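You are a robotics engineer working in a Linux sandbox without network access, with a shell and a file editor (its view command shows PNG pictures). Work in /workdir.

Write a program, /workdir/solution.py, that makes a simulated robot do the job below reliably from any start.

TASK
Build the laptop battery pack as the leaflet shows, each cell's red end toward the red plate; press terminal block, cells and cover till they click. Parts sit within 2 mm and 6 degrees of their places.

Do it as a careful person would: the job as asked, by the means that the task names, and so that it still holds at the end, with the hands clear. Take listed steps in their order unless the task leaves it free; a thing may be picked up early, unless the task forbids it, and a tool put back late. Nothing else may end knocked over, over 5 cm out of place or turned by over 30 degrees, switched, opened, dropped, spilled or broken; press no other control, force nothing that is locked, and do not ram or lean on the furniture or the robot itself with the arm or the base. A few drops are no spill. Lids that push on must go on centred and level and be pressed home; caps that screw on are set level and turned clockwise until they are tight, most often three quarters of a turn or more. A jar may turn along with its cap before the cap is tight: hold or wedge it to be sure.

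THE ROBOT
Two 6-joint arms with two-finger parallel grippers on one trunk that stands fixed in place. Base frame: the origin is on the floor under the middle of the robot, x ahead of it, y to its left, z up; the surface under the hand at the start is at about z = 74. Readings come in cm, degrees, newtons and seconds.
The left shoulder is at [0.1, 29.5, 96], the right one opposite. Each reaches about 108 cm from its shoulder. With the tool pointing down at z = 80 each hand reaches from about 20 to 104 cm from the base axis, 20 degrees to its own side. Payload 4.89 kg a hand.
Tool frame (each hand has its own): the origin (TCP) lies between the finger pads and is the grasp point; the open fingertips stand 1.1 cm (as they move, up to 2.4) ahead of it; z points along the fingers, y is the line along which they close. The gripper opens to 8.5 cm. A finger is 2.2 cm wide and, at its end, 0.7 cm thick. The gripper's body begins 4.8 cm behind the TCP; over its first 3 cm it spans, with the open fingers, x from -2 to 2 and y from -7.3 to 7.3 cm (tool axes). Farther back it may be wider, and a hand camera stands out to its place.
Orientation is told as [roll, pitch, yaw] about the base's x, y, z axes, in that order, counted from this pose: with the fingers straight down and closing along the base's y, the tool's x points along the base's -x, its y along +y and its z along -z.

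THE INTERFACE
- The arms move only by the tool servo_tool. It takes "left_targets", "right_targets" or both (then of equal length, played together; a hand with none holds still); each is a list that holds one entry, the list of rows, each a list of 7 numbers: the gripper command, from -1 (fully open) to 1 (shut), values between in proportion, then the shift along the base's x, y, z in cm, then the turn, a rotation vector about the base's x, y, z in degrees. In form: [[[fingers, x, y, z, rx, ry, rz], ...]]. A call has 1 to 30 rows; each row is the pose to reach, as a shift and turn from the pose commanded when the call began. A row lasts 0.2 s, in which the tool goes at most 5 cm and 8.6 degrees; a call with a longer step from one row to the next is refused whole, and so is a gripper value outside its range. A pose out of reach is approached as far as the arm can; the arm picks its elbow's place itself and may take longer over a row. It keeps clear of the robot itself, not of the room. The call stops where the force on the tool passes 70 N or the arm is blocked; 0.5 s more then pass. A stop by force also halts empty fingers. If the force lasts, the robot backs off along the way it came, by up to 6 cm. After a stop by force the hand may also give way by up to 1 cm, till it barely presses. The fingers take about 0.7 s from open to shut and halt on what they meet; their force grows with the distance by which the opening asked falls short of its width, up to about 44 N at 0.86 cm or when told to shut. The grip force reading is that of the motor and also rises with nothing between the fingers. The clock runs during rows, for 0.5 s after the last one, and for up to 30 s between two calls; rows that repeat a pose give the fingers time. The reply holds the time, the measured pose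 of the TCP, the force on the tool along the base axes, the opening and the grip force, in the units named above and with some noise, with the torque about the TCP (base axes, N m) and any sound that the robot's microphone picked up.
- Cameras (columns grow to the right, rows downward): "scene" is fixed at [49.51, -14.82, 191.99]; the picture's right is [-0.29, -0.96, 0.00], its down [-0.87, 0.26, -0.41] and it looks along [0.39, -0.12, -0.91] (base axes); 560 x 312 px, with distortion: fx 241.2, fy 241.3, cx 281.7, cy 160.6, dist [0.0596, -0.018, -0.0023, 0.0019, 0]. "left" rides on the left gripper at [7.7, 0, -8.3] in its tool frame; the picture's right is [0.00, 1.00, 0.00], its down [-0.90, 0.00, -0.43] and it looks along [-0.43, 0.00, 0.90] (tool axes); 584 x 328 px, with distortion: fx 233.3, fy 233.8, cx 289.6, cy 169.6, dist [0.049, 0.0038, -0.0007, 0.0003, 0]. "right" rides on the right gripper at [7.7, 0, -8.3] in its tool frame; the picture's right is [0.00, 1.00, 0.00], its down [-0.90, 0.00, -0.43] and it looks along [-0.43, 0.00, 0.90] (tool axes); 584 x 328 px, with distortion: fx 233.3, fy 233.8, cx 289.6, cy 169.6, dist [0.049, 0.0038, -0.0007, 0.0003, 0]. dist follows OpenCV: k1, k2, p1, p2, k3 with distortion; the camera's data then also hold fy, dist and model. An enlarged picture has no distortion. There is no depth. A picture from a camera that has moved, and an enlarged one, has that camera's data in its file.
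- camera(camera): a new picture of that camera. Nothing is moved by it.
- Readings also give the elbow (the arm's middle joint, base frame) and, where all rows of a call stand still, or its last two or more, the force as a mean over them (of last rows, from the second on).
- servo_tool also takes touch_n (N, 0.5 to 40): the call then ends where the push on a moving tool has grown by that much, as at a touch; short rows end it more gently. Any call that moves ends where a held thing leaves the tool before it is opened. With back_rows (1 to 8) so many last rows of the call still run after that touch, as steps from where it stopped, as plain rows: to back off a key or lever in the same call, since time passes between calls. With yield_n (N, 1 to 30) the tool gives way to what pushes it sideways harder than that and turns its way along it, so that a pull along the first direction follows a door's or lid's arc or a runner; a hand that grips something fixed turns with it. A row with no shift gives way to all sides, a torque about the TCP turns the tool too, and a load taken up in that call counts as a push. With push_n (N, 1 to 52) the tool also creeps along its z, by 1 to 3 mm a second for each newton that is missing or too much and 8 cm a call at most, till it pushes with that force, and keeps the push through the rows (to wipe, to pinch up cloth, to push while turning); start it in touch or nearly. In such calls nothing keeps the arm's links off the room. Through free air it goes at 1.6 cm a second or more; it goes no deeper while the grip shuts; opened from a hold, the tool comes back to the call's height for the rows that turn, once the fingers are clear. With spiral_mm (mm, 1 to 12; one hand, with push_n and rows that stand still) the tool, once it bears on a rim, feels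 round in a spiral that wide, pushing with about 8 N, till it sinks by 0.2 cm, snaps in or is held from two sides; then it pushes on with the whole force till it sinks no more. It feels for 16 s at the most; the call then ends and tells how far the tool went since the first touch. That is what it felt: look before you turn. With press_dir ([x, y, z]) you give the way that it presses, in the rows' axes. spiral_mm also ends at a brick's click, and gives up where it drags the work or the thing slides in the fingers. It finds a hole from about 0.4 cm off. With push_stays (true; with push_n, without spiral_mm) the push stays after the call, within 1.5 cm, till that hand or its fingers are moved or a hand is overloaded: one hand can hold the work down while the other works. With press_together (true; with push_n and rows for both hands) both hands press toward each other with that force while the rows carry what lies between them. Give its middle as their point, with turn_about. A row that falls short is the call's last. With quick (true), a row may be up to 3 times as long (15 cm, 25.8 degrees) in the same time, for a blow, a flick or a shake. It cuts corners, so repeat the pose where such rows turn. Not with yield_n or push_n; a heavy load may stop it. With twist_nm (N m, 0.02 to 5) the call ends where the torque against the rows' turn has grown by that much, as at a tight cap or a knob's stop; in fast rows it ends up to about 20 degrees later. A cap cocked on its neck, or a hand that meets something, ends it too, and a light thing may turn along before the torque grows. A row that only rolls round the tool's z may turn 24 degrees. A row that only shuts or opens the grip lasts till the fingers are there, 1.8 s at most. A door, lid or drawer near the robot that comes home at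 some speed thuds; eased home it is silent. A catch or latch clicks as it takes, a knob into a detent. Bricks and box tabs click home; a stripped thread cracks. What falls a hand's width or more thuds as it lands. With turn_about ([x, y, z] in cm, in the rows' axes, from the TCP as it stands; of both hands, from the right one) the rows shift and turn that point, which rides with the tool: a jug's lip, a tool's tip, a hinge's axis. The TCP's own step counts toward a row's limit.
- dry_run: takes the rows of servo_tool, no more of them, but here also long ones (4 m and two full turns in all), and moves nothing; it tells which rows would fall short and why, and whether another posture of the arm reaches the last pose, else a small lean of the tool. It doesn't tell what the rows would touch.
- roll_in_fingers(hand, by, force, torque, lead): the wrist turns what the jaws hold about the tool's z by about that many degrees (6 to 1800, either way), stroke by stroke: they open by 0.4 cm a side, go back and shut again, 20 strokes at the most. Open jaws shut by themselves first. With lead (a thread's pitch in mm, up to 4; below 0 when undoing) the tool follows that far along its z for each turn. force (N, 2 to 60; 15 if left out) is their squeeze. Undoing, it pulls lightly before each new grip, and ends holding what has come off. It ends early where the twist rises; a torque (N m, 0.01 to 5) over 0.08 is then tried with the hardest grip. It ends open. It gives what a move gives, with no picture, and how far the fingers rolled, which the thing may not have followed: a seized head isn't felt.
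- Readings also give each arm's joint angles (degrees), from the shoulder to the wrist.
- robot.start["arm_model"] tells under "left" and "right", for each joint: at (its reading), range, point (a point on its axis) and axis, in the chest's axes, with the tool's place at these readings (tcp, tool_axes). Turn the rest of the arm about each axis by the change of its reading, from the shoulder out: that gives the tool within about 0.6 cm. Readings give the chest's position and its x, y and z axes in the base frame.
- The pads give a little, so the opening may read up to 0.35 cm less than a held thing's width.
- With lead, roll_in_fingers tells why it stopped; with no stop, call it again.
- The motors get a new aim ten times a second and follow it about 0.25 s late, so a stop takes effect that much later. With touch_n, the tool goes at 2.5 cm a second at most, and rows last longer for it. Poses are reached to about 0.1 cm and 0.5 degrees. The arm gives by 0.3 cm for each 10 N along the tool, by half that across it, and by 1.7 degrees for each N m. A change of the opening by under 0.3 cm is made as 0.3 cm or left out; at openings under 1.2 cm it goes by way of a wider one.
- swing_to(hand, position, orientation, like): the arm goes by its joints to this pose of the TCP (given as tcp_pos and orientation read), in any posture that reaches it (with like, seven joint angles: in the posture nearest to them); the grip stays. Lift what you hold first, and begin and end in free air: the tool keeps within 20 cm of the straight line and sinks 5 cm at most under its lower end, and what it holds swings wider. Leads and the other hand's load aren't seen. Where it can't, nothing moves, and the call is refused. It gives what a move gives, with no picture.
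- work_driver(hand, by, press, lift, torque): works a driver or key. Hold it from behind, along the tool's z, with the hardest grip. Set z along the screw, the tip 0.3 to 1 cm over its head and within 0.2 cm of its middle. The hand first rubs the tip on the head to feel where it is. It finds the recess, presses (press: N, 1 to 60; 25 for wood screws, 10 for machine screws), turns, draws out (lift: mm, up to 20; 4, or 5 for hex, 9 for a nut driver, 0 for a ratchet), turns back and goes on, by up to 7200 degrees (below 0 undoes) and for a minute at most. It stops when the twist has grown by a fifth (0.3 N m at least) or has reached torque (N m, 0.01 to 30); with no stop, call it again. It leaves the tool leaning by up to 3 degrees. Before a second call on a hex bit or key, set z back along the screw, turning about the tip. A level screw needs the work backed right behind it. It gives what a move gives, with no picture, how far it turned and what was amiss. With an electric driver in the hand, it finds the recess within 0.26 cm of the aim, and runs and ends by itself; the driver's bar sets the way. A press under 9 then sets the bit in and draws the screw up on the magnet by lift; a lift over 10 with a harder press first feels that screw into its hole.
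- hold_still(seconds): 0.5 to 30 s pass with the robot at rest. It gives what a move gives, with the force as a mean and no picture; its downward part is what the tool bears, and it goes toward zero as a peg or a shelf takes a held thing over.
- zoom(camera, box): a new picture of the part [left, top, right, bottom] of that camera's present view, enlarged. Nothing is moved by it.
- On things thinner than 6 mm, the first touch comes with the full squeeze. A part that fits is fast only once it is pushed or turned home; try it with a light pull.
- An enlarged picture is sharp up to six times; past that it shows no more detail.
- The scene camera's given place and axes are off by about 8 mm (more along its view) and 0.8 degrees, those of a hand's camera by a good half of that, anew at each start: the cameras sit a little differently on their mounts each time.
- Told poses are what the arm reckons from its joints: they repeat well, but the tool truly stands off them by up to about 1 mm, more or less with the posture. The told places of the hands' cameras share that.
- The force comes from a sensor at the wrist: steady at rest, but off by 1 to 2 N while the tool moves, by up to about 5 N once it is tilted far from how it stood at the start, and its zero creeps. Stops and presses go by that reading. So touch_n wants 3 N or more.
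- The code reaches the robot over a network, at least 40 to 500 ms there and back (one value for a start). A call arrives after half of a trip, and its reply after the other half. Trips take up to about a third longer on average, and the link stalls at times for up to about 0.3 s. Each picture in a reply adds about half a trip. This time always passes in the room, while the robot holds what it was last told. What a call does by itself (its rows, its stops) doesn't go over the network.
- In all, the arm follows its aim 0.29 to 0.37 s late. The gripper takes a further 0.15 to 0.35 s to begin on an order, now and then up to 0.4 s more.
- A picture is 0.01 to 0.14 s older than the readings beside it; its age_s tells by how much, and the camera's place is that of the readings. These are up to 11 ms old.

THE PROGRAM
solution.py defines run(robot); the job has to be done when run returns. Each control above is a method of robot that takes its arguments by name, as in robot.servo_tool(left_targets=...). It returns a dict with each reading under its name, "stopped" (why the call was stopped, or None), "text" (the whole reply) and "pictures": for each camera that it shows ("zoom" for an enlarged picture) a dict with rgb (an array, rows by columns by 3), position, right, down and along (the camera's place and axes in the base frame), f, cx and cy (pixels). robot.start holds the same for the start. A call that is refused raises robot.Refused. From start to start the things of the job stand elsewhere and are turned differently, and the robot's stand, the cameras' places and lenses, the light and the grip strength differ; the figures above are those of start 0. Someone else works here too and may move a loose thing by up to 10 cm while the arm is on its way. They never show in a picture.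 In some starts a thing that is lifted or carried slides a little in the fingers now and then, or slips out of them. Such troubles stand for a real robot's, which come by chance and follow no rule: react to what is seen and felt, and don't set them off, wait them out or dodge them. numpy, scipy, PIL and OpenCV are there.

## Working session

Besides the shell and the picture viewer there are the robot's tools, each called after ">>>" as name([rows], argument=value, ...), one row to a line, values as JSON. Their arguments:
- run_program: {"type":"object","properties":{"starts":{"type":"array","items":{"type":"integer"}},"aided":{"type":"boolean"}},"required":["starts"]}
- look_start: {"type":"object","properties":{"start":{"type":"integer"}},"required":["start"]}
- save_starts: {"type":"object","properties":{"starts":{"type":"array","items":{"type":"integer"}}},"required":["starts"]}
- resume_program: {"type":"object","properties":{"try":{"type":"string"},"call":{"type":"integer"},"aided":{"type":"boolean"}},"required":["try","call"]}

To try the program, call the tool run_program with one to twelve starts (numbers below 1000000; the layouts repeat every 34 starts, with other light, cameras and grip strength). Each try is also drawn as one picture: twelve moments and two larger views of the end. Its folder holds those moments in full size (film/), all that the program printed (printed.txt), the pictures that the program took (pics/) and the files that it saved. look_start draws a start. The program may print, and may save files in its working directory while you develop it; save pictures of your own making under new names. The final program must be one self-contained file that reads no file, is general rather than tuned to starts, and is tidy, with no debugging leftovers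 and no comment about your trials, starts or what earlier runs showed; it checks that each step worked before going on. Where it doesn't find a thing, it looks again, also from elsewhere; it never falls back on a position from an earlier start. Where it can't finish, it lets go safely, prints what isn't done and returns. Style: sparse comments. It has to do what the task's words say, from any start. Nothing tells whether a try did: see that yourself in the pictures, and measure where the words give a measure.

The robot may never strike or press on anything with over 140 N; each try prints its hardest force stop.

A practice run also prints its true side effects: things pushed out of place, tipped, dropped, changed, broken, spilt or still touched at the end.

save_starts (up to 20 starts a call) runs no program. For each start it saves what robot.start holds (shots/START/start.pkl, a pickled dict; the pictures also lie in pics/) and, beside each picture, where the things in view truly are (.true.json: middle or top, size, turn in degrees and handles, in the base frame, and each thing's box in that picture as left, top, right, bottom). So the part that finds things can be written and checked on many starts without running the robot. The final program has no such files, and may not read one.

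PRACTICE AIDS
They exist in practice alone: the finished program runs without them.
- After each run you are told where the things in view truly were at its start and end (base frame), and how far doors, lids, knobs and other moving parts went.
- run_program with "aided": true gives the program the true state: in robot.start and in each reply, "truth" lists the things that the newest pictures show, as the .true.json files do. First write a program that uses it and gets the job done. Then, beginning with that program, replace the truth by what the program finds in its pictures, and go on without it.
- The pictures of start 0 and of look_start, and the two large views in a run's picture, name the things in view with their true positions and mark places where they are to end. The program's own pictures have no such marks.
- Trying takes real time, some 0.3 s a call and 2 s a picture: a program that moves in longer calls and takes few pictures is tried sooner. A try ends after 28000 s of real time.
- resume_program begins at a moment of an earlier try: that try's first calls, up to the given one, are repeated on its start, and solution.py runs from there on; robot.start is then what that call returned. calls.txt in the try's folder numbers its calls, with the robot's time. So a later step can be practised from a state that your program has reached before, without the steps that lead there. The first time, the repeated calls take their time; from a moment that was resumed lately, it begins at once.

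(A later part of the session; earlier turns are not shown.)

>>> run_program(starts=[1,2,3,4,7,16,19], aided=true)

```text
start 1: the program ran to its end; ended at 560 s after 325 calls; force stops 0; side effects: none; picture: runs/015_start1/film.png
truly, at the start (base frame, cm): blue minus plate middle [57.9, -9.7, 75.4], turned -94.0 degrees; yellow link plate middle [57.4, -16.1, 75.4], turned -94.0 degrees; yellow link plate middle [58.1, -6.5, 75.4], turned -94.0 degrees; red plus plate middle [57.6, -12.9, 75.4], turned -94.0 degrees; protection board middle [58.3, -3.3, 75.3], turned -4.0 degrees; white terminal block middle [72.5, -1.7, 74.7], turned 58.0 degrees; lithium cell middle [60.4, -34.5, 75.4], turned -78.0 degrees; lithium cell middle [62.4, -57.7, 74.9], turned 155.0 degrees; lithium cell middle [70.3, -53.3, 74.9], turned -73.0 degrees; lithium cell middle [52.7, -30.6, 74.9], turned 101.0 degrees; lithium cell middle [50.1, -45.4, 74.9], turned -34.0 degrees; lithium cell middle [82.0, -43.8, 74.9], turned -89.0 degrees; battery pack cover middle [83.2, -19.6, 74.6], turned -97.0 degrees; wireless card middle [38.0, -73.0, 90.1], turned -83.0 degrees; wireless card middle [33.0, -73.0, 90.1], turned -90.0 degrees; slotted parts stand middle [57.9, -9.7, 74.5], turned -94.0 degrees
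truly, at the end (base frame, cm): blue minus plate middle [72.2, -11.5, 75.5], turned -90.0 degrees; yellow link plate middle [72.1, -25.5, 75.5], turned -90.0 degrees; yellow link plate middle [72.1, -18.5, 75.5], turned -90.0 degrees; red plus plate middle [72.1, -32.5, 75.5], turned -90.0 degrees; protection board middle [74.7, -22.0, 75.5], turned 90.0 degrees; white terminal block middle [72.6, -34.7, 75.4], turned -90.0 degrees; lithium cell middle [71.0, -15.0, 75.6], turned -90.0 degrees; lithium cell middle [73.2, -22.0, 75.6], turned -90.0 degrees; lithium cell middle [71.0, -22.0, 75.6], turned -90.0 degrees; lithium cell middle [73.2, -15.0, 75.6], turned -90.0 degrees; battery pack cover middle [72.6, -23.0, 76.1], turned -90.0 degrees; battery pack shell middle [72.6, -23.0, 75.2], turned -90.0 degrees; cell cradle middle [60.0, -36.0, 74.5], turned -90.0 degrees; battery leaflet middle [101.6, -28.8, 87.3], turned -98.0 degrees; slotted parts stand middle [57.9, -9.7, 74.5], turned -94.0 degrees
The battery pack is built.

start 2: the program ran to its end; ended at 557 s after 313 calls; force stops 0; side effects: none; picture: runs/015_start2/film.png
truly, at the start (base frame, cm): blue minus plate middle [67.3, -13.4, 75.4], turned -74.0 degrees; yellow link plate middle [69.1, -19.5, 75.4], turned -74.0 degrees; yellow link plate middle [66.4, -10.3, 75.4], turned -74.0 degrees; red plus plate middle [68.2, -16.4, 75.4], turned -74.0 degrees; protection board middle [65.5, -7.2, 75.3], turned 16.0 degrees; white terminal block middle [62.3, 0.2, 74.7], turned -137.0 degrees; lithium cell middle [58.7, -23.0, 74.9], turned -97.0 degrees; lithium cell middle [81.4, -41.8, 74.9], turned -85.0 degrees; lithium cell middle [77.9, -44.3, 74.9],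 turned 61.0 degrees; lithium cell middle [68.7, -53.8, 74.9], turned 170.0 degrees; lithium cell middle [65.0, -46.0, 75.5], turned -25.0 degrees; lithium cell middle [59.0, -34.6, 74.9], turned -95.0 degrees; battery pack cover middle [91.4, -37.4, 74.6], turned 90.0 degrees; wireless card middle [43.0, -73.0, 90.1], turned -83.0 degrees; wireless card middle [38.0, -73.0, 90.1], turned -90.0 degrees; laptop drive middle [27.0, -60.0, 90.3], turned -83.0 degrees
truly, at the end (base frame, cm): blue minus plate middle [77.1, -11.5, 75.5], turned -90.0 degrees; yellow link plate middle [77.1, -25.5, 75.5], turned -90.0 degrees; yellow link plate middle [77.2, -18.5, 75.5], turned -90.0 degrees; red plus plate middle [77.1, -32.6, 75.5], turned -90.0 degrees; protection board middle [79.7, -22.0, 75.5], turned -90.0 degrees; white terminal block middle [77.6, -34.8, 75.4], turned -90.0 degrees; lithium cell middle [76.0, -29.0, 75.6], turned -90.0 degrees; lithium cell middle [76.0, -22.0, 75.6], turned -90.0 degrees; lithium cell middle [78.2, -22.0, 75.6], turned -90.0 degrees; lithium cell middle [78.2, -15.0, 75.6], turned -90.0 degrees; lithium cell middle [78.2, -29.0, 75.6], turned -90.0 degrees; lithium cell middle [76.0, -15.0, 75.6], turned -90.0 degrees; battery pack cover middle [77.6, -23.0, 76.1], turned -90.0 degrees; battery pack shell middle [77.6, -23.0, 75.2], turned -90.0 degrees; slotted parts stand middle [67.3, -13.4, 74.5], turned -74.0 degrees; cell cradle middle [66.9, -37.2, 74.5], turned -93.0 degrees
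The battery pack is built.

start 3: the program ran to its end; ended at 642 s after 309 calls; force stops 0; side effects: none; picture: runs/015_start3/film.png
truly, at the start (base frame, cm): blue minus plate middle [73.8, -13.9, 75.4], turned -99.0 degrees; yellow link plate middle [72.8, -20.3, 75.4], turned -99.0 degrees; yellow link plate middle [74.3, -10.8, 75.4], turned -99.0 degrees; red plus plate middle [73.3, -17.1, 75.4], turned -99.0 degrees; protection board middle [74.8, -7.6, 75.3], turned -9.0 degrees; white terminal block middle [63.0, -32.4, 74.7], turned -69.0 degrees; lithium cell middle [86.0, -55.4, 74.9], turned -129.0 degrees; lithium cell middle [87.5, -46.2, 74.9], turned 94.0 degrees; lithium cell middle [81.7, -47.4, 74.9], turned -81.0 degrees; lithium cell middle [62.6, -47.4, 74.9], turned 92.0 degrees; lithium cell middle [74.2, -35.7, 75.4], turned -164.0 degrees; lithium cell middle [65.5, -26.6, 74.9], turned -27.0 degrees; battery pack cover middle [94.5, -41.3, 74.6], turned 90.0 degrees; laptop drive middle [32.0, -65.0, 90.3], turned -83.0 degrees; wireless card middle [43.0, -78.0, 90.1], turned -90.0 degrees; wireless card middle [48.0, -78.0, 90.1], turned -83.0 degrees
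truly, at the end (base frame, cm): blue minus plate middle [82.1, -16.5, 75.5], turned -90.0 degrees; yellow link plate middle [82.2, -30.5, 75.5], turned -89.0 degrees; yellow link plate middle [82.1, -23.5, 75.5], turned -90.0 degrees; red plus plate middle [82.2, -37.6, 75.5], turned -89.0 degrees; protection board middle [84.7, -27.0, 75.5], turned 90.0 degrees; white terminal block middle [82.6, -39.8, 75.4], turned -90.0 degrees; lithium cell middle [81.0, -27.0, 75.6], turned -90.0 degrees; lithium cell middle [83.2, -27.0, 75.6], turned -90.0 degrees; lithium cell middle [81.0, -34.0, 75.6], turned -90.0 degrees; lithium cell middle [83.2, -34.0, 75.6], turned -90.0 degrees; battery pack cover middle [82.6, -28.0, 76.1], turned -90.0 degrees; battery pack shell middle [82.6, -28.0, 75.2], turned -90.0 degrees; slotted parts stand middle [73.8, -13.9, 74.5], turned -99.0 degrees; cell cradle middle [70.0, -41.0, 74.5], turned -90.0 degrees; battery leaflet middle [111.3, -33.9, 87.3], turned -91.0 degrees
The battery pack is built.

start 4: the program ran to its end; ended at 1489 s after 984 calls; force stops 0; side effects: bp cell1 on the floor; picture: runs/015_start4/film.png
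truly, at the start (base frame, cm): blue minus plate middle [74.6, -6.0, 75.4], turned -89.0 degrees; yellow link plate middle [74.7, -12.4, 75.4], turned -89.0 degrees; yellow link plate middle [74.5, -2.8, 75.4], turned -89.0 degrees; red plus plate middle [74.6, -9.2, 75.4], turned -89.0 degrees; protection board middle [74.5, 0.4, 75.3], turned 1.0 degrees; white terminal block middle [80.7, -44.6, 74.7], turned -148.0 degrees; lithium cell middle [69.7, -37.6, 75.4], turned -83.0 degrees; lithium cell middle [64.3, -29.0, 75.2], turned 46.0 degrees; lithium cell middle [66.0, -8.4, 74.9], turned 117.0 degrees; lithium cell middle [76.4, -53.8, 74.9], turned -28.0 degrees; lithium cell middle [67.0, -54.2, 74.9], turned -168.0 degrees; lithium cell middle [88.7, -47.1, 74.9], turned -77.0 degrees; battery pack cover middle [93.1, -12.5, 74.6], turned -98.0 degrees; slotted parts stand middle [74.6, -6.0, 74.5], turned -89.0 degrees; cell cradle middle [70.0, -36.0, 74.5], turned -90.0 degrees; wireless card middle [48.0, -73.0, 90.1], turned -83.0 degrees
truly, at the end (base frame, cm): blue minus plate middle [82.1, -11.9, 75.5], turned -97.0 degrees; yellow link plate middle [80.4, -25.8, 75.9], turned -97.0 degrees; yellow link plate middle [81.2, -18.8, 75.7], turned -97.0 degrees; red plus plate middle [79.5, -32.9, 76.5], turned -99.0 degrees; protection board middle [87.2, -22.0, 74.2], turned 91.0 degrees; white terminal block middle [79.8, -35.0, 76.0], turned -97.0 degrees; lithium cell middle [80.5, -15.2, 75.7], turned -97.0 degrees; lithium cell middle [58.3, -24.8, 0.9], turned 164.0 degrees; lithium cell middle [79.7, -22.2, 75.9], turned -96.0 degrees; lithium cell middle [82.7, -15.5, 75.7], turned -97.0 degrees; lithium cell middle [81.1, -29.3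, 76.0], turned -97.0 degrees; lithium cell middle [81.9, -22.4, 75.9], turned -97.0 degrees; battery pack cover middle [93.1, -12.5, 74.6], turned -98.0 degrees; battery pack shell middle [81.2, -23.4, 75.6], turned -97.0 degrees; slotted parts stand middle [74.6, -6.0, 74.5], turned -89.0 degrees; cell cradle middle [70.0, -36.0, 74.5], turned -90.0 degrees
the cell was not gripped - trying again
the cell was not gripped - trying again
the cell was not gripped - trying again
the cell was not gripped - trying again
the cell was not gripped - trying again
the cell was not gripped - trying again
the cell was not gripped - trying again
the cell was not gripped - trying again
the cell was not gripped - trying again
the cell was not gripped - trying again
the cell slipped out of the fingers - trying again
the cell slipped out of the fingers - trying again
the cell was not gripped - trying again
the cell was not gripped - trying again
Stopped: the cell could not be fitted. Not fitted: cell, cover

start 7: the program ran to its end; ended at 653 s after 354 calls; force stops 0; side effects: none; picture: runs/015_start7/film.png
truly, at the start (base frame, cm): blue minus plate middle [69.9, -11.2, 75.4], turned -92.0 degrees; yellow link plate middle [69.6, -17.6, 75.4], turned -92.0 degrees; yellow link plate middle [70.0, -8.0, 75.4], turned -92.0 degrees; red plus plate middle [69.8, -14.4, 75.4], turned -92.0 degrees; protection board middle [70.1, -4.8, 75.3], turned -2.0 degrees; white terminal block middle [56.2, -34.5, 74.7], turned 117.0 degrees; lithium cell middle [63.1, -45.7, 75.4], turned 81.0 degrees; lithium cell middle [68.9, -38.8, 75.3], turned -4.0 degrees; lithium cell middle [59.6, -14.0, 74.9], turned 146.0 degrees; lithium cell middle [61.6,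 -22.3, 74.9], turned -175.0 degrees; lithium cell middle [84.4, -46.4, 74.9], turned 106.0 degrees; lithium cell middle [75.5, -47.3, 74.9], turned -145.0 degrees; battery pack cover middle [87.1, -18.5, 74.6], turned 92.0 degrees; wireless card middle [43.0, -73.0, 90.1], turned -83.0 degrees; laptop drive middle [27.0, -60.0, 90.3], turned -83.0 degrees; cell cradle middle [64.5, -36.6, 74.5], turned -95.0 degrees
truly, at the end (base frame, cm): blue minus plate middle [77.1, -11.6, 75.5], turned -90.0 degrees; yellow link plate middle [77.2, -25.6, 75.5], turned -90.0 degrees; yellow link plate middle [77.1, -18.6, 75.5], turned -90.0 degrees; red plus plate middle [77.2, -32.6, 75.5], turned -90.0 degrees; protection board middle [79.7, -22.0, 75.5], turned -90.0 degrees; white terminal block middle [77.6, -34.8, 75.4], turned -90.0 degrees; lithium cell middle [76.0, -15.1, 75.6], turned -90.0 degrees; lithium cell middle [76.0, -22.1, 75.6], turned -90.0 degrees; lithium cell middle [76.0, -29.1, 75.6], turned -90.0 degrees; lithium cell middle [78.2, -29.1, 75.6], turned -90.0 degrees; lithium cell middle [78.2, -15.1, 75.6], turned -90.0 degrees; lithium cell middle [78.2, -22.1, 75.6], turned -90.0 degrees; battery pack cover middle [77.6, -23.1, 76.1], turned -90.0 degrees; battery pack shell middle [77.6, -23.1, 75.2], turned -90.0 degrees; slotted parts stand middle [69.9, -11.3, 74.5], turned -92.0 degrees; battery leaflet middle [106.2, -25.1, 87.3], turned -86.0 degrees
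the terminal block did not go in - trying again
The battery pack is built.

start 16: the program ran to its end; ended at 768 s after 382 calls; force stops 0; side effects: none; picture: runs/015_start16/film.png
truly, at the start (base frame, cm): blue minus plate middle [72.3, -5.9, 75.4], turned -87.0 degrees; yellow link plate middle [72.7, -12.3, 75.4], turned -87.0 degrees; yellow link plate middle [72.1, -2.7, 75.4], turned -87.0 degrees; red plus plate middle [72.5, -9.1, 75.4], turned -87.0 degrees; protection board middle [72.0, 0.5, 75.3], turned 3.0 degrees; white terminal block middle [90.2, -27.2, 74.7], turned 177.0 degrees; lithium cell middle [68.6, -19.5, 74.9], turned 80.0 degrees; lithium cell middle [81.7, -45.0, 74.9], turned 89.0 degrees; lithium cell middle [94.3, -35.3, 74.9], turned 161.0 degrees; lithium cell middle [61.0, -33.5, 74.9], turned 80.0 degrees; lithium cell middle [73.3, -19.9, 74.9], turned -99.0 degrees; lithium cell middle [78.6, -55.1, 74.9], turned -25.0 degrees; battery pack cover middle [95.0, -11.3, 74.6], turned -74.0 degrees; cell cradle middle [70.0, -36.0, 74.5], turned -90.0 degrees; battery pack shell middle [82.5, -23.0, 75.2], turned -90.0 degrees; slotted parts stand middle [72.3, -5.9, 74.5], turned -87.0 degrees
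truly, at the end (base frame, cm): blue minus plate middle [82.1, -11.5, 75.5], turned -90.0 degrees; yellow link plate middle [82.1, -25.5, 75.5], turned -90.0 degrees; yellow link plate middle [82.1, -18.5, 75.5], turned -90.0 degrees; red plus plate middle [82.1, -32.5, 75.5], turned -90.0 degrees; protection board middle [84.7, -22.0, 75.5], turned -90.0 degrees; white terminal block middle [82.6, -34.7, 75.4], turned -90.0 degrees; lithium cell middle [83.2, -15.0, 75.6], turned -90.0 degrees; lithium cell middle [81.0, -22.0, 75.6], turned -90.0 degrees; lithium cell middle [83.2, -22.0, 75.6], turned -90.0 degrees; battery pack cover middle [82.6, -23.0, 76.1], turned -90.0 degrees; battery pack shell middle [82.6, -23.0, 75.2], turned -90.0 degrees; cell cradle middle [70.0, -36.0, 74.5], turned -90.0 degrees; slotted parts stand middle [72.3, -5.9, 74.5], turned -87.0 degrees; battery leaflet middle [114.5, -23.1, 87.3], turned -86.0 degrees
the terminal block does not lie in its seat - trying again
the terminal block slipped out of the fingers - trying again
The battery pack is built.

start 19: the program ran to its end; ended at 659 s after 391 calls; force stops 0; side effects: none; picture: runs/015_start19/film.png
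truly, at the start (base frame, cm): blue minus plate middle [72.1, -7.3, 75.4], turned -102.0 degrees; yellow link plate middle [70.8, -13.6, 75.4], turned -102.0 degrees; yellow link plate middle [72.8, -4.2, 75.4], turned -102.0 degrees; red plus plate middle [71.5, -10.5, 75.4], turned -102.0 degrees; protection board middle [73.4, -1.1, 75.3], turned -12.0 degrees; white terminal block middle [64.9, -21.0, 74.7], turned -18.0 degrees; lithium cell middle [74.1, -57.6, 74.9], turned 12.0 degrees; lithium cell middle [77.0, -34.5, 74.9], turned -63.0 degrees; lithium cell middle [91.1, -42.1, 74.9], turned 163.0 degrees; lithium cell middle [62.0, -31.1, 74.9], turned -102.0 degrees; lithium cell middle [83.4, -55.0, 74.9], turned 154.0 degrees; lithium cell middle [61.3, -41.5, 74.9], turned -123.0 degrees; battery pack cover middle [94.4, -15.1, 74.6], turned -87.0 degrees; laptop drive middle [32.0, -60.0, 90.3], turned -83.0 degrees; wireless card middle [43.0, -73.0, 90.1], turned -90.0 degrees; wireless card middle [38.0, -73.0, 90.1], turned -97.0 degrees
truly, at the end (base frame, cm): blue minus plate middle [82.1, -11.5, 75.5], turned -90.0 degrees; yellow link plate middle [82.2, -25.4, 75.5], turned -90.0 degrees; yellow link plate middle [82.1, -18.5, 75.5], turned -90.0 degrees; red plus plate middle [82.1, -32.5, 75.5], turned -89.0 degrees; protection board middle [84.7, -22.0, 75.5], turned 90.0 degrees; white terminal block middle [82.6, -34.7, 75.4], turned -90.0 degrees; lithium cell middle [81.0, -15.0, 75.6], turned -90.0 degrees; lithium cell middle [83.2, -29.0, 75.6], turned -90.0 degrees; lithium cell middle [81.0, -22.0, 75.6], turned -90.0 degrees; lithium cell middle [83.2, -15.0, 75.6], turned -91.0 degrees; battery pack cover middle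 [82.6, -23.0, 76.1], turned -90.0 degrees; battery pack shell middle [82.6, -23.0, 75.2], turned -90.0 degrees; battery leaflet middle [109.9, -24.0, 87.3], turned -88.0 degrees; cell cradle middle [70.0, -36.0, 74.5], turned -90.0 degrees; slotted parts stand middle [72.1, -7.4, 74.5], turned -102.0 degrees
the cell does not lie in its seat - trying again
the cell did not go in - trying again
The battery pack is built.
```

```bash
cd /workdir && ls runs | tail -20 && cat dev/rep.sh && dev/rep.sh 015 170 | head -150
```

```text
011_start2
011_start3
011_start4
011_start6
011_start7
011_start8
012_start0
012_start13
012_start8
013_start0
013_start5
014_start13
014_start8
015_start1
015_start16
015_start19
015_start2
015_start3
015_start4
015_start7
#!/bin/sh
# short report of a run's logs
for d in /workdir/runs/$1_start*; do echo "== ${d##*/} $(grep -c ===== $d/log.txt) steps; sits: $(grep 'sits' $d/log.txt | sed 's/.*) \([0-9.]*\) .*/\1/' | tr '\n' ' ')"
awk '/=====/{step=$4" "$5} /trying again|Stopped|dbg error|sits False|lower False|aside|stand |marks|  ! /{ if ($0 !~ /heard: snap/) print "  " step ":" $0 }' $d/log.txt | sed 's/; the commanded pose is now the measured one//; s/  */ /g; s/stopped in //' | cut -c1-${2:-150}; done
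== 015_start1 13 steps; sits: 0.89 0.66 0.81 0.77 0.55 0.86 0.64 0.67 0.65 0.75 0.78 0.71 0.70 
 6 cell:[313 v46] lower False (-0.25 -0.04 1.82 | -0.4 0.3 0.0) [-1. -0.5 -1.2]
== 015_start16 13 steps; sits: 0.90 0.71 0.89 0.90 0.53 0.84 0.91 0.97 0.78 0.80 0.96 0.80 0.81 
 5 terminal: ! [281] row 3 (right hand): it sank and bears again, or is held from two sides ['the right tool went since the first touch: [-0.02, -0.19, -0.77]']
 5 terminal:the terminal block does not lie in its seat - trying again
 5 terminal: ! [337] row 3 (right hand): it sank and bears again, or is held from two sides ['the right tool went since the first touch: [-0.03, 0.21, -0.56]']
 5 terminal:[337 v50] lower False (-0.22 -0.05 0.45 | -0.1 0.1 0.2) [ 0.2 -0.1 0.6]
 5 terminal: ! [351] row 3 (right hand): it sank and bears again, or is held from two sides ['the right tool went since the first touch: [-0.33, 0.2, -0.39]']
 5 terminal:[351 v51] lower False (-0.19 -0.26 0.43 | 1.1 0.8 -0.1) [ 1.5 -1.1 0.7]
 5 terminal: ! [368] row 3 (right hand): it sank and bears again, or is held from two sides ['the right tool went since the first touch: [-0.41, 0.38, -0.16]']
 5 terminal:the terminal block slipped out of the fingers - trying again
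 5 terminal: ! [370] row 3 (right hand): the held thing left the tool []
 5 terminal:[399 v59] hold (-0.00 1.70 1.93 | 0.0 -35.0 -90.0) open 4.00 aside yaw -87
 5 terminal:[418 v59] aside (18.75 4.25 0.12 | 0.0 0.0 90.0)
 5 terminal: ! [453] row 3 (right hand): it sank and bears again, or is held from two sides ['the right tool went since the first touch: [0.06, -0.12, -0.32]']
== 015_start19 13 steps; sits: 0.84 0.68 0.90 0.90 0.46 0.92 0.84 0.88 0.84 0.84 0.93 0.90 0.79 
 7 cell:the cell does not lie in its seat - trying again
 7 cell:[383 v59] lower False (0.36 0.06 1.83 | 0.4 -0.2 0.2) [ 0.6 -0.1 0.4]
 7 cell:[403 v60] lower False (-0.04 0.05 1.83 | 0.3 0.1 0.1) [ 0.4 1. -0.1]
 7 cell:[424 v61] lower False (-0.14 0.04 1.82 | 0.1 0.2 -0.2) [ 0.3 0.5 -0.1]
 7 cell:the cell did not go in - trying again
 7 cell:[433 v61] aside (20.84 0.96 0.28 | 0.0 0.0 -0.0)
 12 cover: ! [626] row 3 (right hand): it sank and bears again, or is held from two sides ['the right tool went since the first touch: [-0.13, 0.16, -0.36]']
== 015_start2 13 steps; sits: 0.87 0.70 0.91 0.89 0.76 1.00 0.97 0.80 0.75 0.94 0.87 0.93 0.79 
== 015_start3 13 steps; sits: 0.89 0.68 0.87 0.89 0.58 1.00 0.94 0.77 0.84 0.91 0.93 0.87 0.79 
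 12 cover: ! [603] ['the right tool went since the first touch: [0.01, -0.1, -0.06]']
== 015_start4 12 steps; sits: 0.83 0.70 0.86 0.89 0.61 1.00 0.70 0.71 0.87 0.81 0.91 
 4 protection: ! [225] row 3 (right hand): it sank and bears again, or is held from two sides ['the right tool went since the first touch: [-0.13, 0.2, 0.01]']
 4 protection: marks 6 (-0.10 -0.06 0.00 | 0.0 0.0 0.0) [array([1.06, 0.47, 0.5 ])]
 9 cell: ! [381] ['heard: thud, thud']
 11 cell:the cell was not gripped - trying again
 11 cell:the cell was not gripped - trying again
 11 cell:the cell was not gripped - trying again
 11 cell:the cell was not gripped - trying again
 11 cell:the cell was not gripped - trying again
 11 cell:the cell was not gripped - trying again
 11 cell:the cell was not gripped - trying again
 11 cell:the cell was not gripped - trying again
 11 cell: ! [1237] ['heard: pop']
 11 cell:the cell was not gripped - trying again
 11 cell:the cell was not gripped - trying again
 11 cell: ! [1389] row 4 (right hand): the held thing left the tool []
 11 cell:the cell slipped out of the fingers - trying again
 11 cell: ! [1425] row 5 (right hand): the held thing left the tool ['heard: pop']
 11 cell:the cell slipped out of the fingers - trying again
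 11 cell:the cell was not gripped - trying again
 11 cell:the cell was not gripped - trying again
 11 cell:Stopped: the cell could not be fitted. Not fitted: cell, cover
== 015_start7 13 steps; sits: 0.87 0.65 0.87 0.87 0.79 0.98 0.78 0.71 0.74 0.70 0.74 0.81 0.83 
 5 terminal: ! [278] row 3 (right hand): it sank and bears again, or is held from two sides ['the right tool went since the first touch: [-0.03, 0.66, -0.53]']
 5 terminal:[278 v43] lower False (-1.09 -0.10 1.18 | -0.5 -0.0 2.2) [-0.1 -0.6 2.6]
 5 terminal: ! [289] row 3 (right hand): it sank and bears again, or is held from two sides ['the right tool went since the first touch: [-0.27, 0.21, -0.66]']
 5 terminal:[289 v44] lower False (-0.35 -0.24 0.84 | -0.1 0.4 0.1) [0.1 0.3 2.5]
 5 terminal: ! [298] row 3 (right hand): it sank and bears again, or is held from two sides ['the right tool went since the first touch: [-0.21, 0.23, -0.67]']
 5 terminal:[298 v45] lower False (-0.43 -0.18 0.78 | -0.2 0.1 0.1) [-0.1 -0.5 2.7]
 5 terminal:the terminal block did not go in - trying again
 5 terminal:[308 v45] aside (18.68 0.48 0.12 | 0.0 0.0 90.0)
 5 terminal: ! [348] row 3 (right hand): it sank and bears again, or is held from two sides ['the right tool went since the first touch: [-0.16, -0.05, -0.67]']
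```

```bash
cd /workdir && cat dev/p1_core.py
```

```text
"""Builds the laptop battery pack with the right arm and its camera. Units: cm, degrees, N."""
from copy import copy
from itertools import product

import cv2
import numpy as np
from scipy.optimize import least_squares
from scipy.spatial.transform import Rotation

BENCH_Z = 74.0
UP = np.array([0.0, 0.0, 1.0])

# Shell frame: on its floor, x toward the terminals, y toward the board's channel.
FLOOR = 0.63
PLATE_PITCH = 7.0
ROW_Y = 1.075
RIB_TOP = 0.8
SHELL_MIDDLE = (1.0, 0.475)
MARKS = [(kind, bay * PLATE_PITCH + dx, row * ROW_Y)
         for bay in (-1, 0, 1) for kind, dx in (("-", -1.917), ("+", 1.807)) for row in (-1, 1)]


class Failed(Exception):
    """A step that could not be finished."""


class Dropped(Exception):
    """The held part has left the fingers."""


def wrap(angle):
    return (angle + 180.0) % 360.0 - 180.0


def unit(v):
    return v / np.maximum(np.linalg.norm(v, axis=-1, keepdims=True), 1e-9)


def turned(rotation_vector):
    return Rotation.from_rotvec(rotation_vector, degrees=True).as_matrix()


def swing(a, b):
    """The shortest turn, as a rotation vector, from one direction to another."""
    normal = np.cross(a, b)
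    return unit(normal) * np.degrees(np.arctan2(np.linalg.norm(normal), np.dot(a, b)))


class Pose:
    def __init__(self, p, R):
        self.p, self.R = np.array(p, float), np.array(R, float)

    def __matmul__(self, other):
        if isinstance(other, Pose):
            return Pose(self.p + self.R @ other.p, self.R @ other.R)
        return np.asarray(other, float) @ self.R.T + self.p

    def inv(self):
        return Pose(-self.R.T @ self.p, self.R.T)

    def nudged(self, d):
        """Shifted and turned along its own axes."""
        return self @ Pose(d[:3], turned(d[3:6]))

    def raised(self, dz):
        return Pose(self.p + [0, 0, dz], self.R)

    def levelled(self):
        return at(*self.p, self.yaw)

    def turn_to(self, other):
        return Rotation.from_matrix(other.R @ self.R.T).as_rotvec(degrees=True)

    def near(self, other, distance, angle):
        return np.linalg.norm(other.p - self.p) < distance and np.linalg.norm(self.turn_to(other)) < angle

    @property
    def tilt(self):
        return float(np.linalg.norm(swing(UP, self.R[:, 2])))

    @property
    def yaw(self):
        return float(np.degrees(np.arctan2(self.R[1, 0], self.R[0, 0])))


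def at(x=0.0, y=0.0, z=0.0, yaw=0.0, pitch=0.0, roll=0.0):
    return Pose((x, y, z), Rotation.from_euler("xyz", (roll, pitch, yaw), degrees=True).as_matrix())


def told_camera(picture):
    return Pose(picture["position"], np.array([picture[k] for k in ("right", "down", "along")]).T)


class View:
    """An enlarged (undistorted) picture with the pose of its camera."""

    def __init__(self, picture, correction, cast, grip, opening):
        self.rgb = cv2.GaussianBlur(np.float32(picture["rgb"] / cast), (0, 0), 0.7)
        self.f, self.centre = picture["f"], np.array([picture["cx"], picture["cy"]])
        self.told = told_camera(picture)
        self.camera = self.told @ correction
        self.grip = grip
        self.clear = self.past_fingers(opening)

    def past_fingers(self, opening):
        """1 where the hand's own fingers hide nothing."""
        clear = np.ones(self.rgb.shape[:2], np.float32)
        for low, high in finger_boxes(opening, 0.05):
            box = (low + high) / 2 + corners(1, 1, -1, 1) * (high - low) / 2
            for side in (-1, 1):
                uv = np.clip(self.project(self.grip @ (box * (1, side, 1))), -2e4, 2e4)
                cv2.fillConvexPoly(clear, cv2.convexHull(np.round(uv).astype(np.int32)), 0)
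        return clear

    def unmasked(self):
        view = copy(self)
        view.clear = np.ones_like(self.clear)
        return view

    def project(self, points):
        q = self.camera.inv() @ points
        return q[..., :2] / np.maximum(q[..., 2:], 0.1) * self.f + self.centre

    def sample(self, uv):
        """Colours at these pixels, and whether they are in plain view."""
        u, v = np.asarray(uv, np.float32).transpose(2, 0, 1)
        return (cv2.remap(self.rgb, u, v, cv2.INTER_LINEAR, borderMode=cv2.BORDER_REPLICATE),
                cv2.remap(self.clear, u, v, cv2.INTER_LINEAR, borderValue=0) > 0.99)

    def rays(self, uv):
        return np.concatenate([(uv - self.centre) / self.f, np.ones_like(uv[..., :1])], -1) @ self.camera.R.T

    def flat(self, frame, half_x, half_y, scale):
        """The frame's xy plane seen square on (columns along x, rows along y) and where it is in view."""
        return self.sample(self.project(frame @ plane_grid(half_x, half_y, scale)))


def plane_grid(half_x, half_y, scale):
    nx, ny = int(round(half_x * scale)), int(round(half_y * scale))
    x, y = np.meshgrid(np.arange(-nx, nx + 1) / scale, np.arange(-ny, ny + 1) / scale)
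    return np.dstack([x, y, np.zeros_like(x)])


def tip_depth(opening):
    """How far the fingertips stand below the TCP."""
    return float(np.interp(opening, [0, 1.25, 2.1, 3.0, 4.2, 5.4, 6.4, 7.5, 8.5],
                           [2.39, 2.41, 2.38, 2.34, 2.19, 2.0, 1.79, 1.47, 1.07]))


def finger_boxes(opening, margin=0.0):
    """Pad, back and knuckle of the finger on the grip frame's +y side, as lowest and highest corners."""
    y, z = opening / 2, -tip_depth(opening)
    boxes = (((-1.1, y, z), (1.1, y + 0.65, z + 3.8)),
             ((-1.1, y + 0.6, z + 0.62), (1.1, y + 1.28, z + 3.8)),
             ((-1.8, y, z + 3.7), (1.8, y + 1.4, z + 5.0)),
             ((-1.0, y + 1.2, z + 3.8), (1.0, y + 3.2, z + 5.2)),
             ((-1.8, min(y, 1.5), z + 5.0), (1.8, max(y + 3.5, 6.0), 7.0)))
    return [(np.subtract(low, margin), np.add(high, margin)) for low, high in boxes]


class Hand:
    """One arm. Its grip frame sits at the TCP: x away from the camera, y across the jaws, z up the tool."""

    def __init__(self, robot, side):
        self.robot, self.side, self.reply = robot, side, robot.start
        model = robot.start["arm_model"][side]
        point, axis = np.array(model["point"]), np.array(model["axis"])
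        self.shoulder = point[0] + robot.start["chest position"]
        self.arm_length = np.linalg.norm(point[3] - point[0]) + np.linalg.norm(point[4] - point[3])
        self.wrist_offset = (point[5] - point[4]) @ axis[1]
        self.wrist_length = abs((point[6] - point[5]) @ axis[5])
        self.tool_length = abs((model["tcp"] - point[5]) @ axis[6])
        self.lens = robot.start["pictures"][side]
        self.mount = self.pose.inv() @ told_camera(self.lens)
        self.correction, self.cast = at(), np.ones(3)
        self.aim = self.numbers(self.pose)
        self.fingers, self.empty_below, self.clicks = -1.0, None, 0

    def read(self, name):
        return np.array(self.reply[f"{self.side}_{name}"], float)

    @property
    def pose(self):
        return at(*self.read("tcp_pos"), *self.read("orientation")[::-1])

    @property
    def commanded(self):
        return self.posed(self.aim)

    @property
    def opening(self):
        return float(self.read("width"))

    @property
    def holding(self):
        return self.empty_below is not None

    def wrist(self, pose):
        """From the shoulder: the wrist's middle and the forearm's end. Also the way that the wrist's link points."""
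        middle = pose @ (0, 0, self.tool_length) - self.shoulder
        first = np.arctan2(middle[1], middle[0]) - np.arcsin(np.clip(self.wrist_offset / np.hypot(*middle[:2]), -1, 1))
        lateral = np.array([-np.sin(first), np.cos(first), 0])
        link = unit(np.cross(lateral, pose.R[:, 2]))
        return middle, middle - self.wrist_offset * lateral - self.wrist_length * link, link

    def posture(self, pose):
        """The reach that the arm has to spare in this pose, and the angle of its last joint."""
        _, end, link = self.wrist(pose)
        x, _, up = pose.R.T
        return self.arm_length - np.linalg.norm(end), np.degrees(np.arctan2(x @ np.cross(up, link), x @ link))

    def limbs(self, pose):
        """Points along the wrist and the forearm."""
        middle, end, _ = self.wrist(pose)
        elbow = (end + UP * np.sqrt(max(self.arm_length ** 2 - end @ end, 0))) / 2
        return self.shoulder + np.array([middle] + [end + k * (elbow - end) for k in (0, 0.25, 0.5, 0.75)])

    def reaches(self, pose, margin=0.7):
        spare, last = self.posture(pose)
        return spare > margin and abs(last) < 168

    def within_reach(self, pose):
        """The pose, drawn in and turned back as far as the arm needs."""
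        while self.posture(pose)[0] < 1.0:
            pose = Pose(pose.p + 0.5 * unit((self.shoulder - pose.p) * (1, 1, 0)), pose.R)
        last = self.posture(pose)[1]
        return pose @ at(yaw=np.clip(last, -167, 167) - last)

    def numbers(self, pose):
        """Place, tilt and spin, the spin counted so that the last joint stays between its stops."""
        tilt = swing(UP, pose.R[:, 2])
        spin, last = Pose(pose.p, turned(-tilt) @ pose.R).yaw, self.posture(pose)[1]
        return np.r_[pose.p, tilt[:2], last + wrap(spin - last)]

    @staticmethod
    def posed(numbers):
        return Pose(numbers[:3], turned([*numbers[3:5], 0]) @ at(yaw=numbers[5]).R)

    def follow_reading(self):
        self.aim = self.numbers(self.pose)

    def note(self, reply):
        self.reply = {**self.reply, **reply}
        self.clicks += sum(line.startswith("heard") and ("snap" in line or "click" in line)
                           for line in reply["text"].split("\n"))

    def play(self, aims, **options):
        start = self.commanded
        rows = [[float(v) for v in (self.fingers, *(a[:3] - start.p), *start.turn_to(self.posed(a)))] for a in aims]
        self.note(self.robot.servo_tool(**{f"{self.side}_targets": [rows]}, **options))
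        stopped = self.reply["stopped"]
        self.aim = aims[-1]
        if stopped or "push_n" in options or not self.pose.near(self.commanded, 0.6, 2.0):
            self.follow_reading()
        if self.holding and ("left the tool" in (stopped or "") or self.opening < self.empty_below):
            self.empty_below = None
            raise Dropped
        return stopped

    def move(self, *poses, step=4.0, **options):
        """Straight lines through the poses; returns why it stopped early, if it did."""
        aims, last = [], self.aim
        for pose in poses:
            goal = self.numbers(pose)
            d = goal - last
            n = int(np.ceil(max(np.linalg.norm(d[:3]) / step, (np.linalg.norm(d[3:5]) + abs(d[5])) / 8.0) - 0.01))
            aims += [last + d * k / n for k in range(1, n + 1)]
            last = goal
        aims.append(last)
        while aims:
            n = 1
            while n < min(30, len(aims)) and np.abs(aims[n][3:] - self.aim[3:]).sum() < 160:
                n += 1
            stopped = self.play(aims[:n], **options)
            if stopped:
                return stopped
            aims = aims[n:]
        return None

    def touch(self, pose, force=4.0, step=0.25):
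        return self.move(pose, step=step, touch_n=force)

    def press(self, force):
        self.play([self.aim] * 7, push_n=force)

    def aim_fingers(self, opening):
        """The opening that the fingers take with the next move."""
        self.fingers, self.empty_below = float(np.clip(1 - 2 * opening / 8.5, -1, 1)), None

    def set_opening(self, opening):
        self.aim_fingers(opening)
        self.play([self.aim] * 3)

    def grasp(self, width, down_to=0.0):
        """Shuts the fingers; whether they hold something of this width."""
        self.set_opening(down_to)
        if (width + down_to) / 2 < self.opening < width + 0.4:
            self.empty_below = (width + down_to) / 2
        return self.holding

    def camera_at(self, grip):
        return grip @ self.mount @ self.correction

    def facing(self, point, yaw, pitch, distance):
        """The grip pose from which the camera looks straight at the point."""
        grip = at(yaw=yaw, pitch=pitch)
        return self.within_reach(Pose(point - self.camera_at(grip) @ (0, 0, distance), grip.R))

    def zoom(self, box):
        box = [float(v) for v in box]
        self.note(self.robot.zoom(camera=self.side, box=box))
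        return View(self.reply["pictures"]["zoom"], self.correction, self.cast, self.pose, self.opening)

    def look(self, points, margin=8.0):
        """A picture enlarged on these points."""
        q = self.camera_at(self.pose).inv() @ np.asarray(points, float)
        xy = q[:, :2] / np.maximum(q[:, 2:], 1.0)
        bend = self.lens.get("dist", [0.0])[0]
        uv = xy * (1 + bend * (xy ** 2).sum(1, keepdims=True)) * self.lens["f"] + [self.lens["cx"], self.lens["cy"]]
        size = np.array(self.lens["rgb"].shape[1::-1], float)
        low, high = np.clip(uv.min(0) - margin, 0, size), np.clip(uv.max(0) + margin, 0, size)
        half = size / 2 * np.clip(((high - low) / size).max(), 1 / 6, 1)
        middle = np.clip((low + high) / 2, half, size - half)
        return self.zoom([*(middle - half), *(middle + half)])


def corners(half_x, half_y, *heights):
    return np.array([(sx * half_x, sy * half_y, z) for sx in (-1, 1) for sy in (-1, 1) for z in heights or (0,)])


# ---------------------------------------------------------------- finding the shell

def paint(half_x, half_y, scale, boxes, yaw=0.0):
    """A soft-edged picture of rectangles (x, y, half x, half y, value), turned by yaw."""
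    q = at(yaw=-yaw) @ plane_grid(half_x, half_y, scale)
    picture = np.zeros(q.shape[:2], np.float32)
    for x, y, hx, hy, value in boxes:
        cover = (np.clip((hx - np.abs(q[..., 0] - x)) * scale + 0.5, 0, 1)
                 * np.clip((hy - np.abs(q[..., 1] - y)) * scale + 0.5, 0, 1))
        picture += (cover * (value - picture)).astype(np.float32)
    return picture


def mark_boxes(kind, x=0.0, y=0.0):
    return [(x, y, 0.62, 0.125, 1), (x, y, 0.125, 0.62, 1)] if kind == "+" else [(x, y, 0.485, 0.125, 1)]


def mark_channel(rgb, kind):
    return np.ascontiguousarray(rgb[..., 0] - rgb[..., 1] if kind == "+" else rgb[..., 2])


def peak(score, scale):
    """The best value of a match and its offset from the middle, finer than a pixel."""
    row, column = np.unravel_index(np.argmax(score), score.shape)
    offset = []
    for line, i in ((score[row], column), (score[:, column], row)):
        fine = 0.0
        if 0 < i < len(line) - 1:
            fine = 0.5 * (line[i - 1] - line[i + 1]) / min(line[i - 1] - 2 * line[i] + line[i + 1], -1e-9)
        offset.append((i + fine - (len(line) - 1) / 2) / scale)
    return float(score[row, column]), offset


def match_shell(view, frame, reach, yaws, scale):
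    """Slides the pattern of plus and minus marks over the frame's plane."""
    best = (-1.0, frame)
    patterns = {kind: cv2.GaussianBlur(paint(10.0, 2.0, scale, [
        b for k, x, y in MARKS if k == kind for b in mark_boxes(k, x, y)]), (0, 0), 1.0) for kind in "+-"}
    for yaw in yaws:
        plane = frame @ at(yaw=yaw)
        rgb, seen = view.flat(plane, 10.0 + reach, 2.0 + reach, scale)
        rgb[~seen] = np.median(rgb[seen], axis=0) if seen.any() else 0
        score = sum(np.nan_to_num(cv2.matchTemplate(mark_channel(rgb, kind), patterns[kind], cv2.TM_CCOEFF_NORMED))
                    for kind in "+-") / 2
        value, offset = peak(score, scale)
        if value > best[0]:
            best = (value, plane @ at(*offset))
    return best


def read_marks(view, shell):
    """Pairs of (mark in the shell's frame, ray from the camera) for the marks in plain view."""
    found = []
    for kind, x, y in MARKS:
        half_y = 0.66 if kind == "+" else 0.3
        rgb, seen = view.flat(shell @ at(x, y), 1.0, half_y + 0.2, 40)
        pattern = cv2.GaussianBlur(paint(0.8, half_y, 40, mark_boxes(kind)), (0, 0), 1.5)
        value, offset = peak(cv2.matchTemplate(mark_channel(rgb, kind), pattern, cv2.TM_CCOEFF_NORMED), 40)
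        if seen.all() and value > 0.88 and max(np.abs(offset)) < 0.19:
            ray = view.camera.inv() @ (shell @ (x + offset[0], y + offset[1], 0))
            found.append((np.array([x, y, 0.0]), ray[:2] / ray[2]))
    return found


def adjust(sightings, shell, floor_z=None):
    """The camera's true seat on its mount and the shell's pose, from marks seen in several poses."""
    def misses(x):
        correction, frame = at().nudged(x[:6]), shell @ at(*x[6:])
        out = [x[:6] * 0.01, [0.0 if floor_z is None else 5 * (frame.p[2] - floor_z)]]
        for told, marks in sightings:
            q = (told @ correction).inv() @ (frame @ np.array([m[0] for m in marks]))
            out.append((q[:, :2] - np.array([m[1] for m in marks]) * q[:, 2:]).ravel())
        return np.concatenate(out)

    fit = least_squares(misses, np.zeros(10), loss="soft_l1", f_scale=0.02)
    return at().nudged(fit.x[:6]), shell @ at(*fit.x[6:]), float(np.std(fit.fun[7:]))


def match_near(view, shell):
    """The marks' best match near this pose, at any height, since the camera's own is in doubt."""
    return max((match_shell(view, shell.raised(dz), 3.0, np.arange(-3, 3.1, 1.0), 8) for dz in np.arange(-2.1, 2.2, 0.3)),
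               key=lambda match: match[0])


def sight_marks(views, shell):
    """Corrects the views' cameras by the marks; gives the sightings and their scatter."""
    planes = [match_near(view, shell)[1] for view in views]
    for _ in range(2):
        sightings = [(view.told, read_marks(view, plane)) for view, plane in zip(views, planes)]
        sightings = [(told, marks) for told, marks in sightings if len(marks) >= 4]
        if len(sightings) < 5:
            return sightings, np.inf
        correction, found, scatter = adjust(sightings, shell)
        planes = [found] * len(views)
        for view in views:
            view.camera = view.told @ correction
    return sightings, scatter


def find_shell(hand):
    """Yields rough poses of the shell, each from another outlook."""
    for x, y in ((54, -30), (62, -20), (44, -30), (58, -45), (54, -5), (50, -20)):
        hand.move(at(x, y, 114))
        view = hand.zoom([90, 10, 494, 237])
        value, shell = match_shell(view, at(x + 14, y, BENCH_Z + FLOOR), 32, np.arange(-180, 180, 3.0), 4)
        if value > 0.4 and match_near(hand.look(shell @ corners(13, 4)), shell)[0] > 0.6:
            yield shell


def calibrate(hand):
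    """Finds the shell's pose, and with it the camera's seat and colour cast."""
    for shell in find_shell(hand):
        across = min((wrap(shell.yaw + turn) for turn in (-90, 90)), key=abs)
        views = []
        for x, turn, pitch, distance in ((0, 90, 25, 22), (0, 90, 0, 18), (-8, 0, 0, 16), (0, 0, 0, 17), (8, 0, 0, 16),
                                         (0, -90, 0, 18), (0, -90, 25, 22), (0, 0, -20, 24)):
            if not hand.move(hand.facing(shell @ (x, 0, 0), across + turn, pitch, distance)):
                views.append(hand.look(shell @ (corners(10.5, 2.5) if turn == 0 else corners(7, 2.5))))
        sightings, scatter = sight_marks(views, shell)
        if scatter < 0.05:
            break
    else:
        raise Failed("the shell was not found")
    hand.correction, shell, _ = adjust(sightings, shell)
    floor = shell @ np.array([[(x, y, 0) for x in (-7, 0, 7)] for y in (-ROW_Y, ROW_Y)])
    greys = np.concatenate([rgb[seen] for rgb, seen in (view.sample(view.project(floor)) for view in views)])
    hand.cast = np.median(greys / greys[:, 1:2], axis=0) / (1.01, 1.0, 1.02)
    rib = at(*shell.p[:2], shell.p[2] + RIB_TOP + tip_depth(0), across)
    hand.set_opening(0)
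    hand.move(rib.raised(4.0), rib.raised(1.0))
    touched = hand.touch(rib.raised(-0.9), 3.0, 0.2)
    if touched:
        hand.press(4.0)
    floor_z = shell.p[2] + hand.pose.p[2] - rib.p[2]
    hand.move(rib.raised(5))
    if touched and abs(floor_z - shell.p[2]) < 0.4:
        hand.correction, shell, _ = adjust(sightings, shell, floor_z)
    return shell
```

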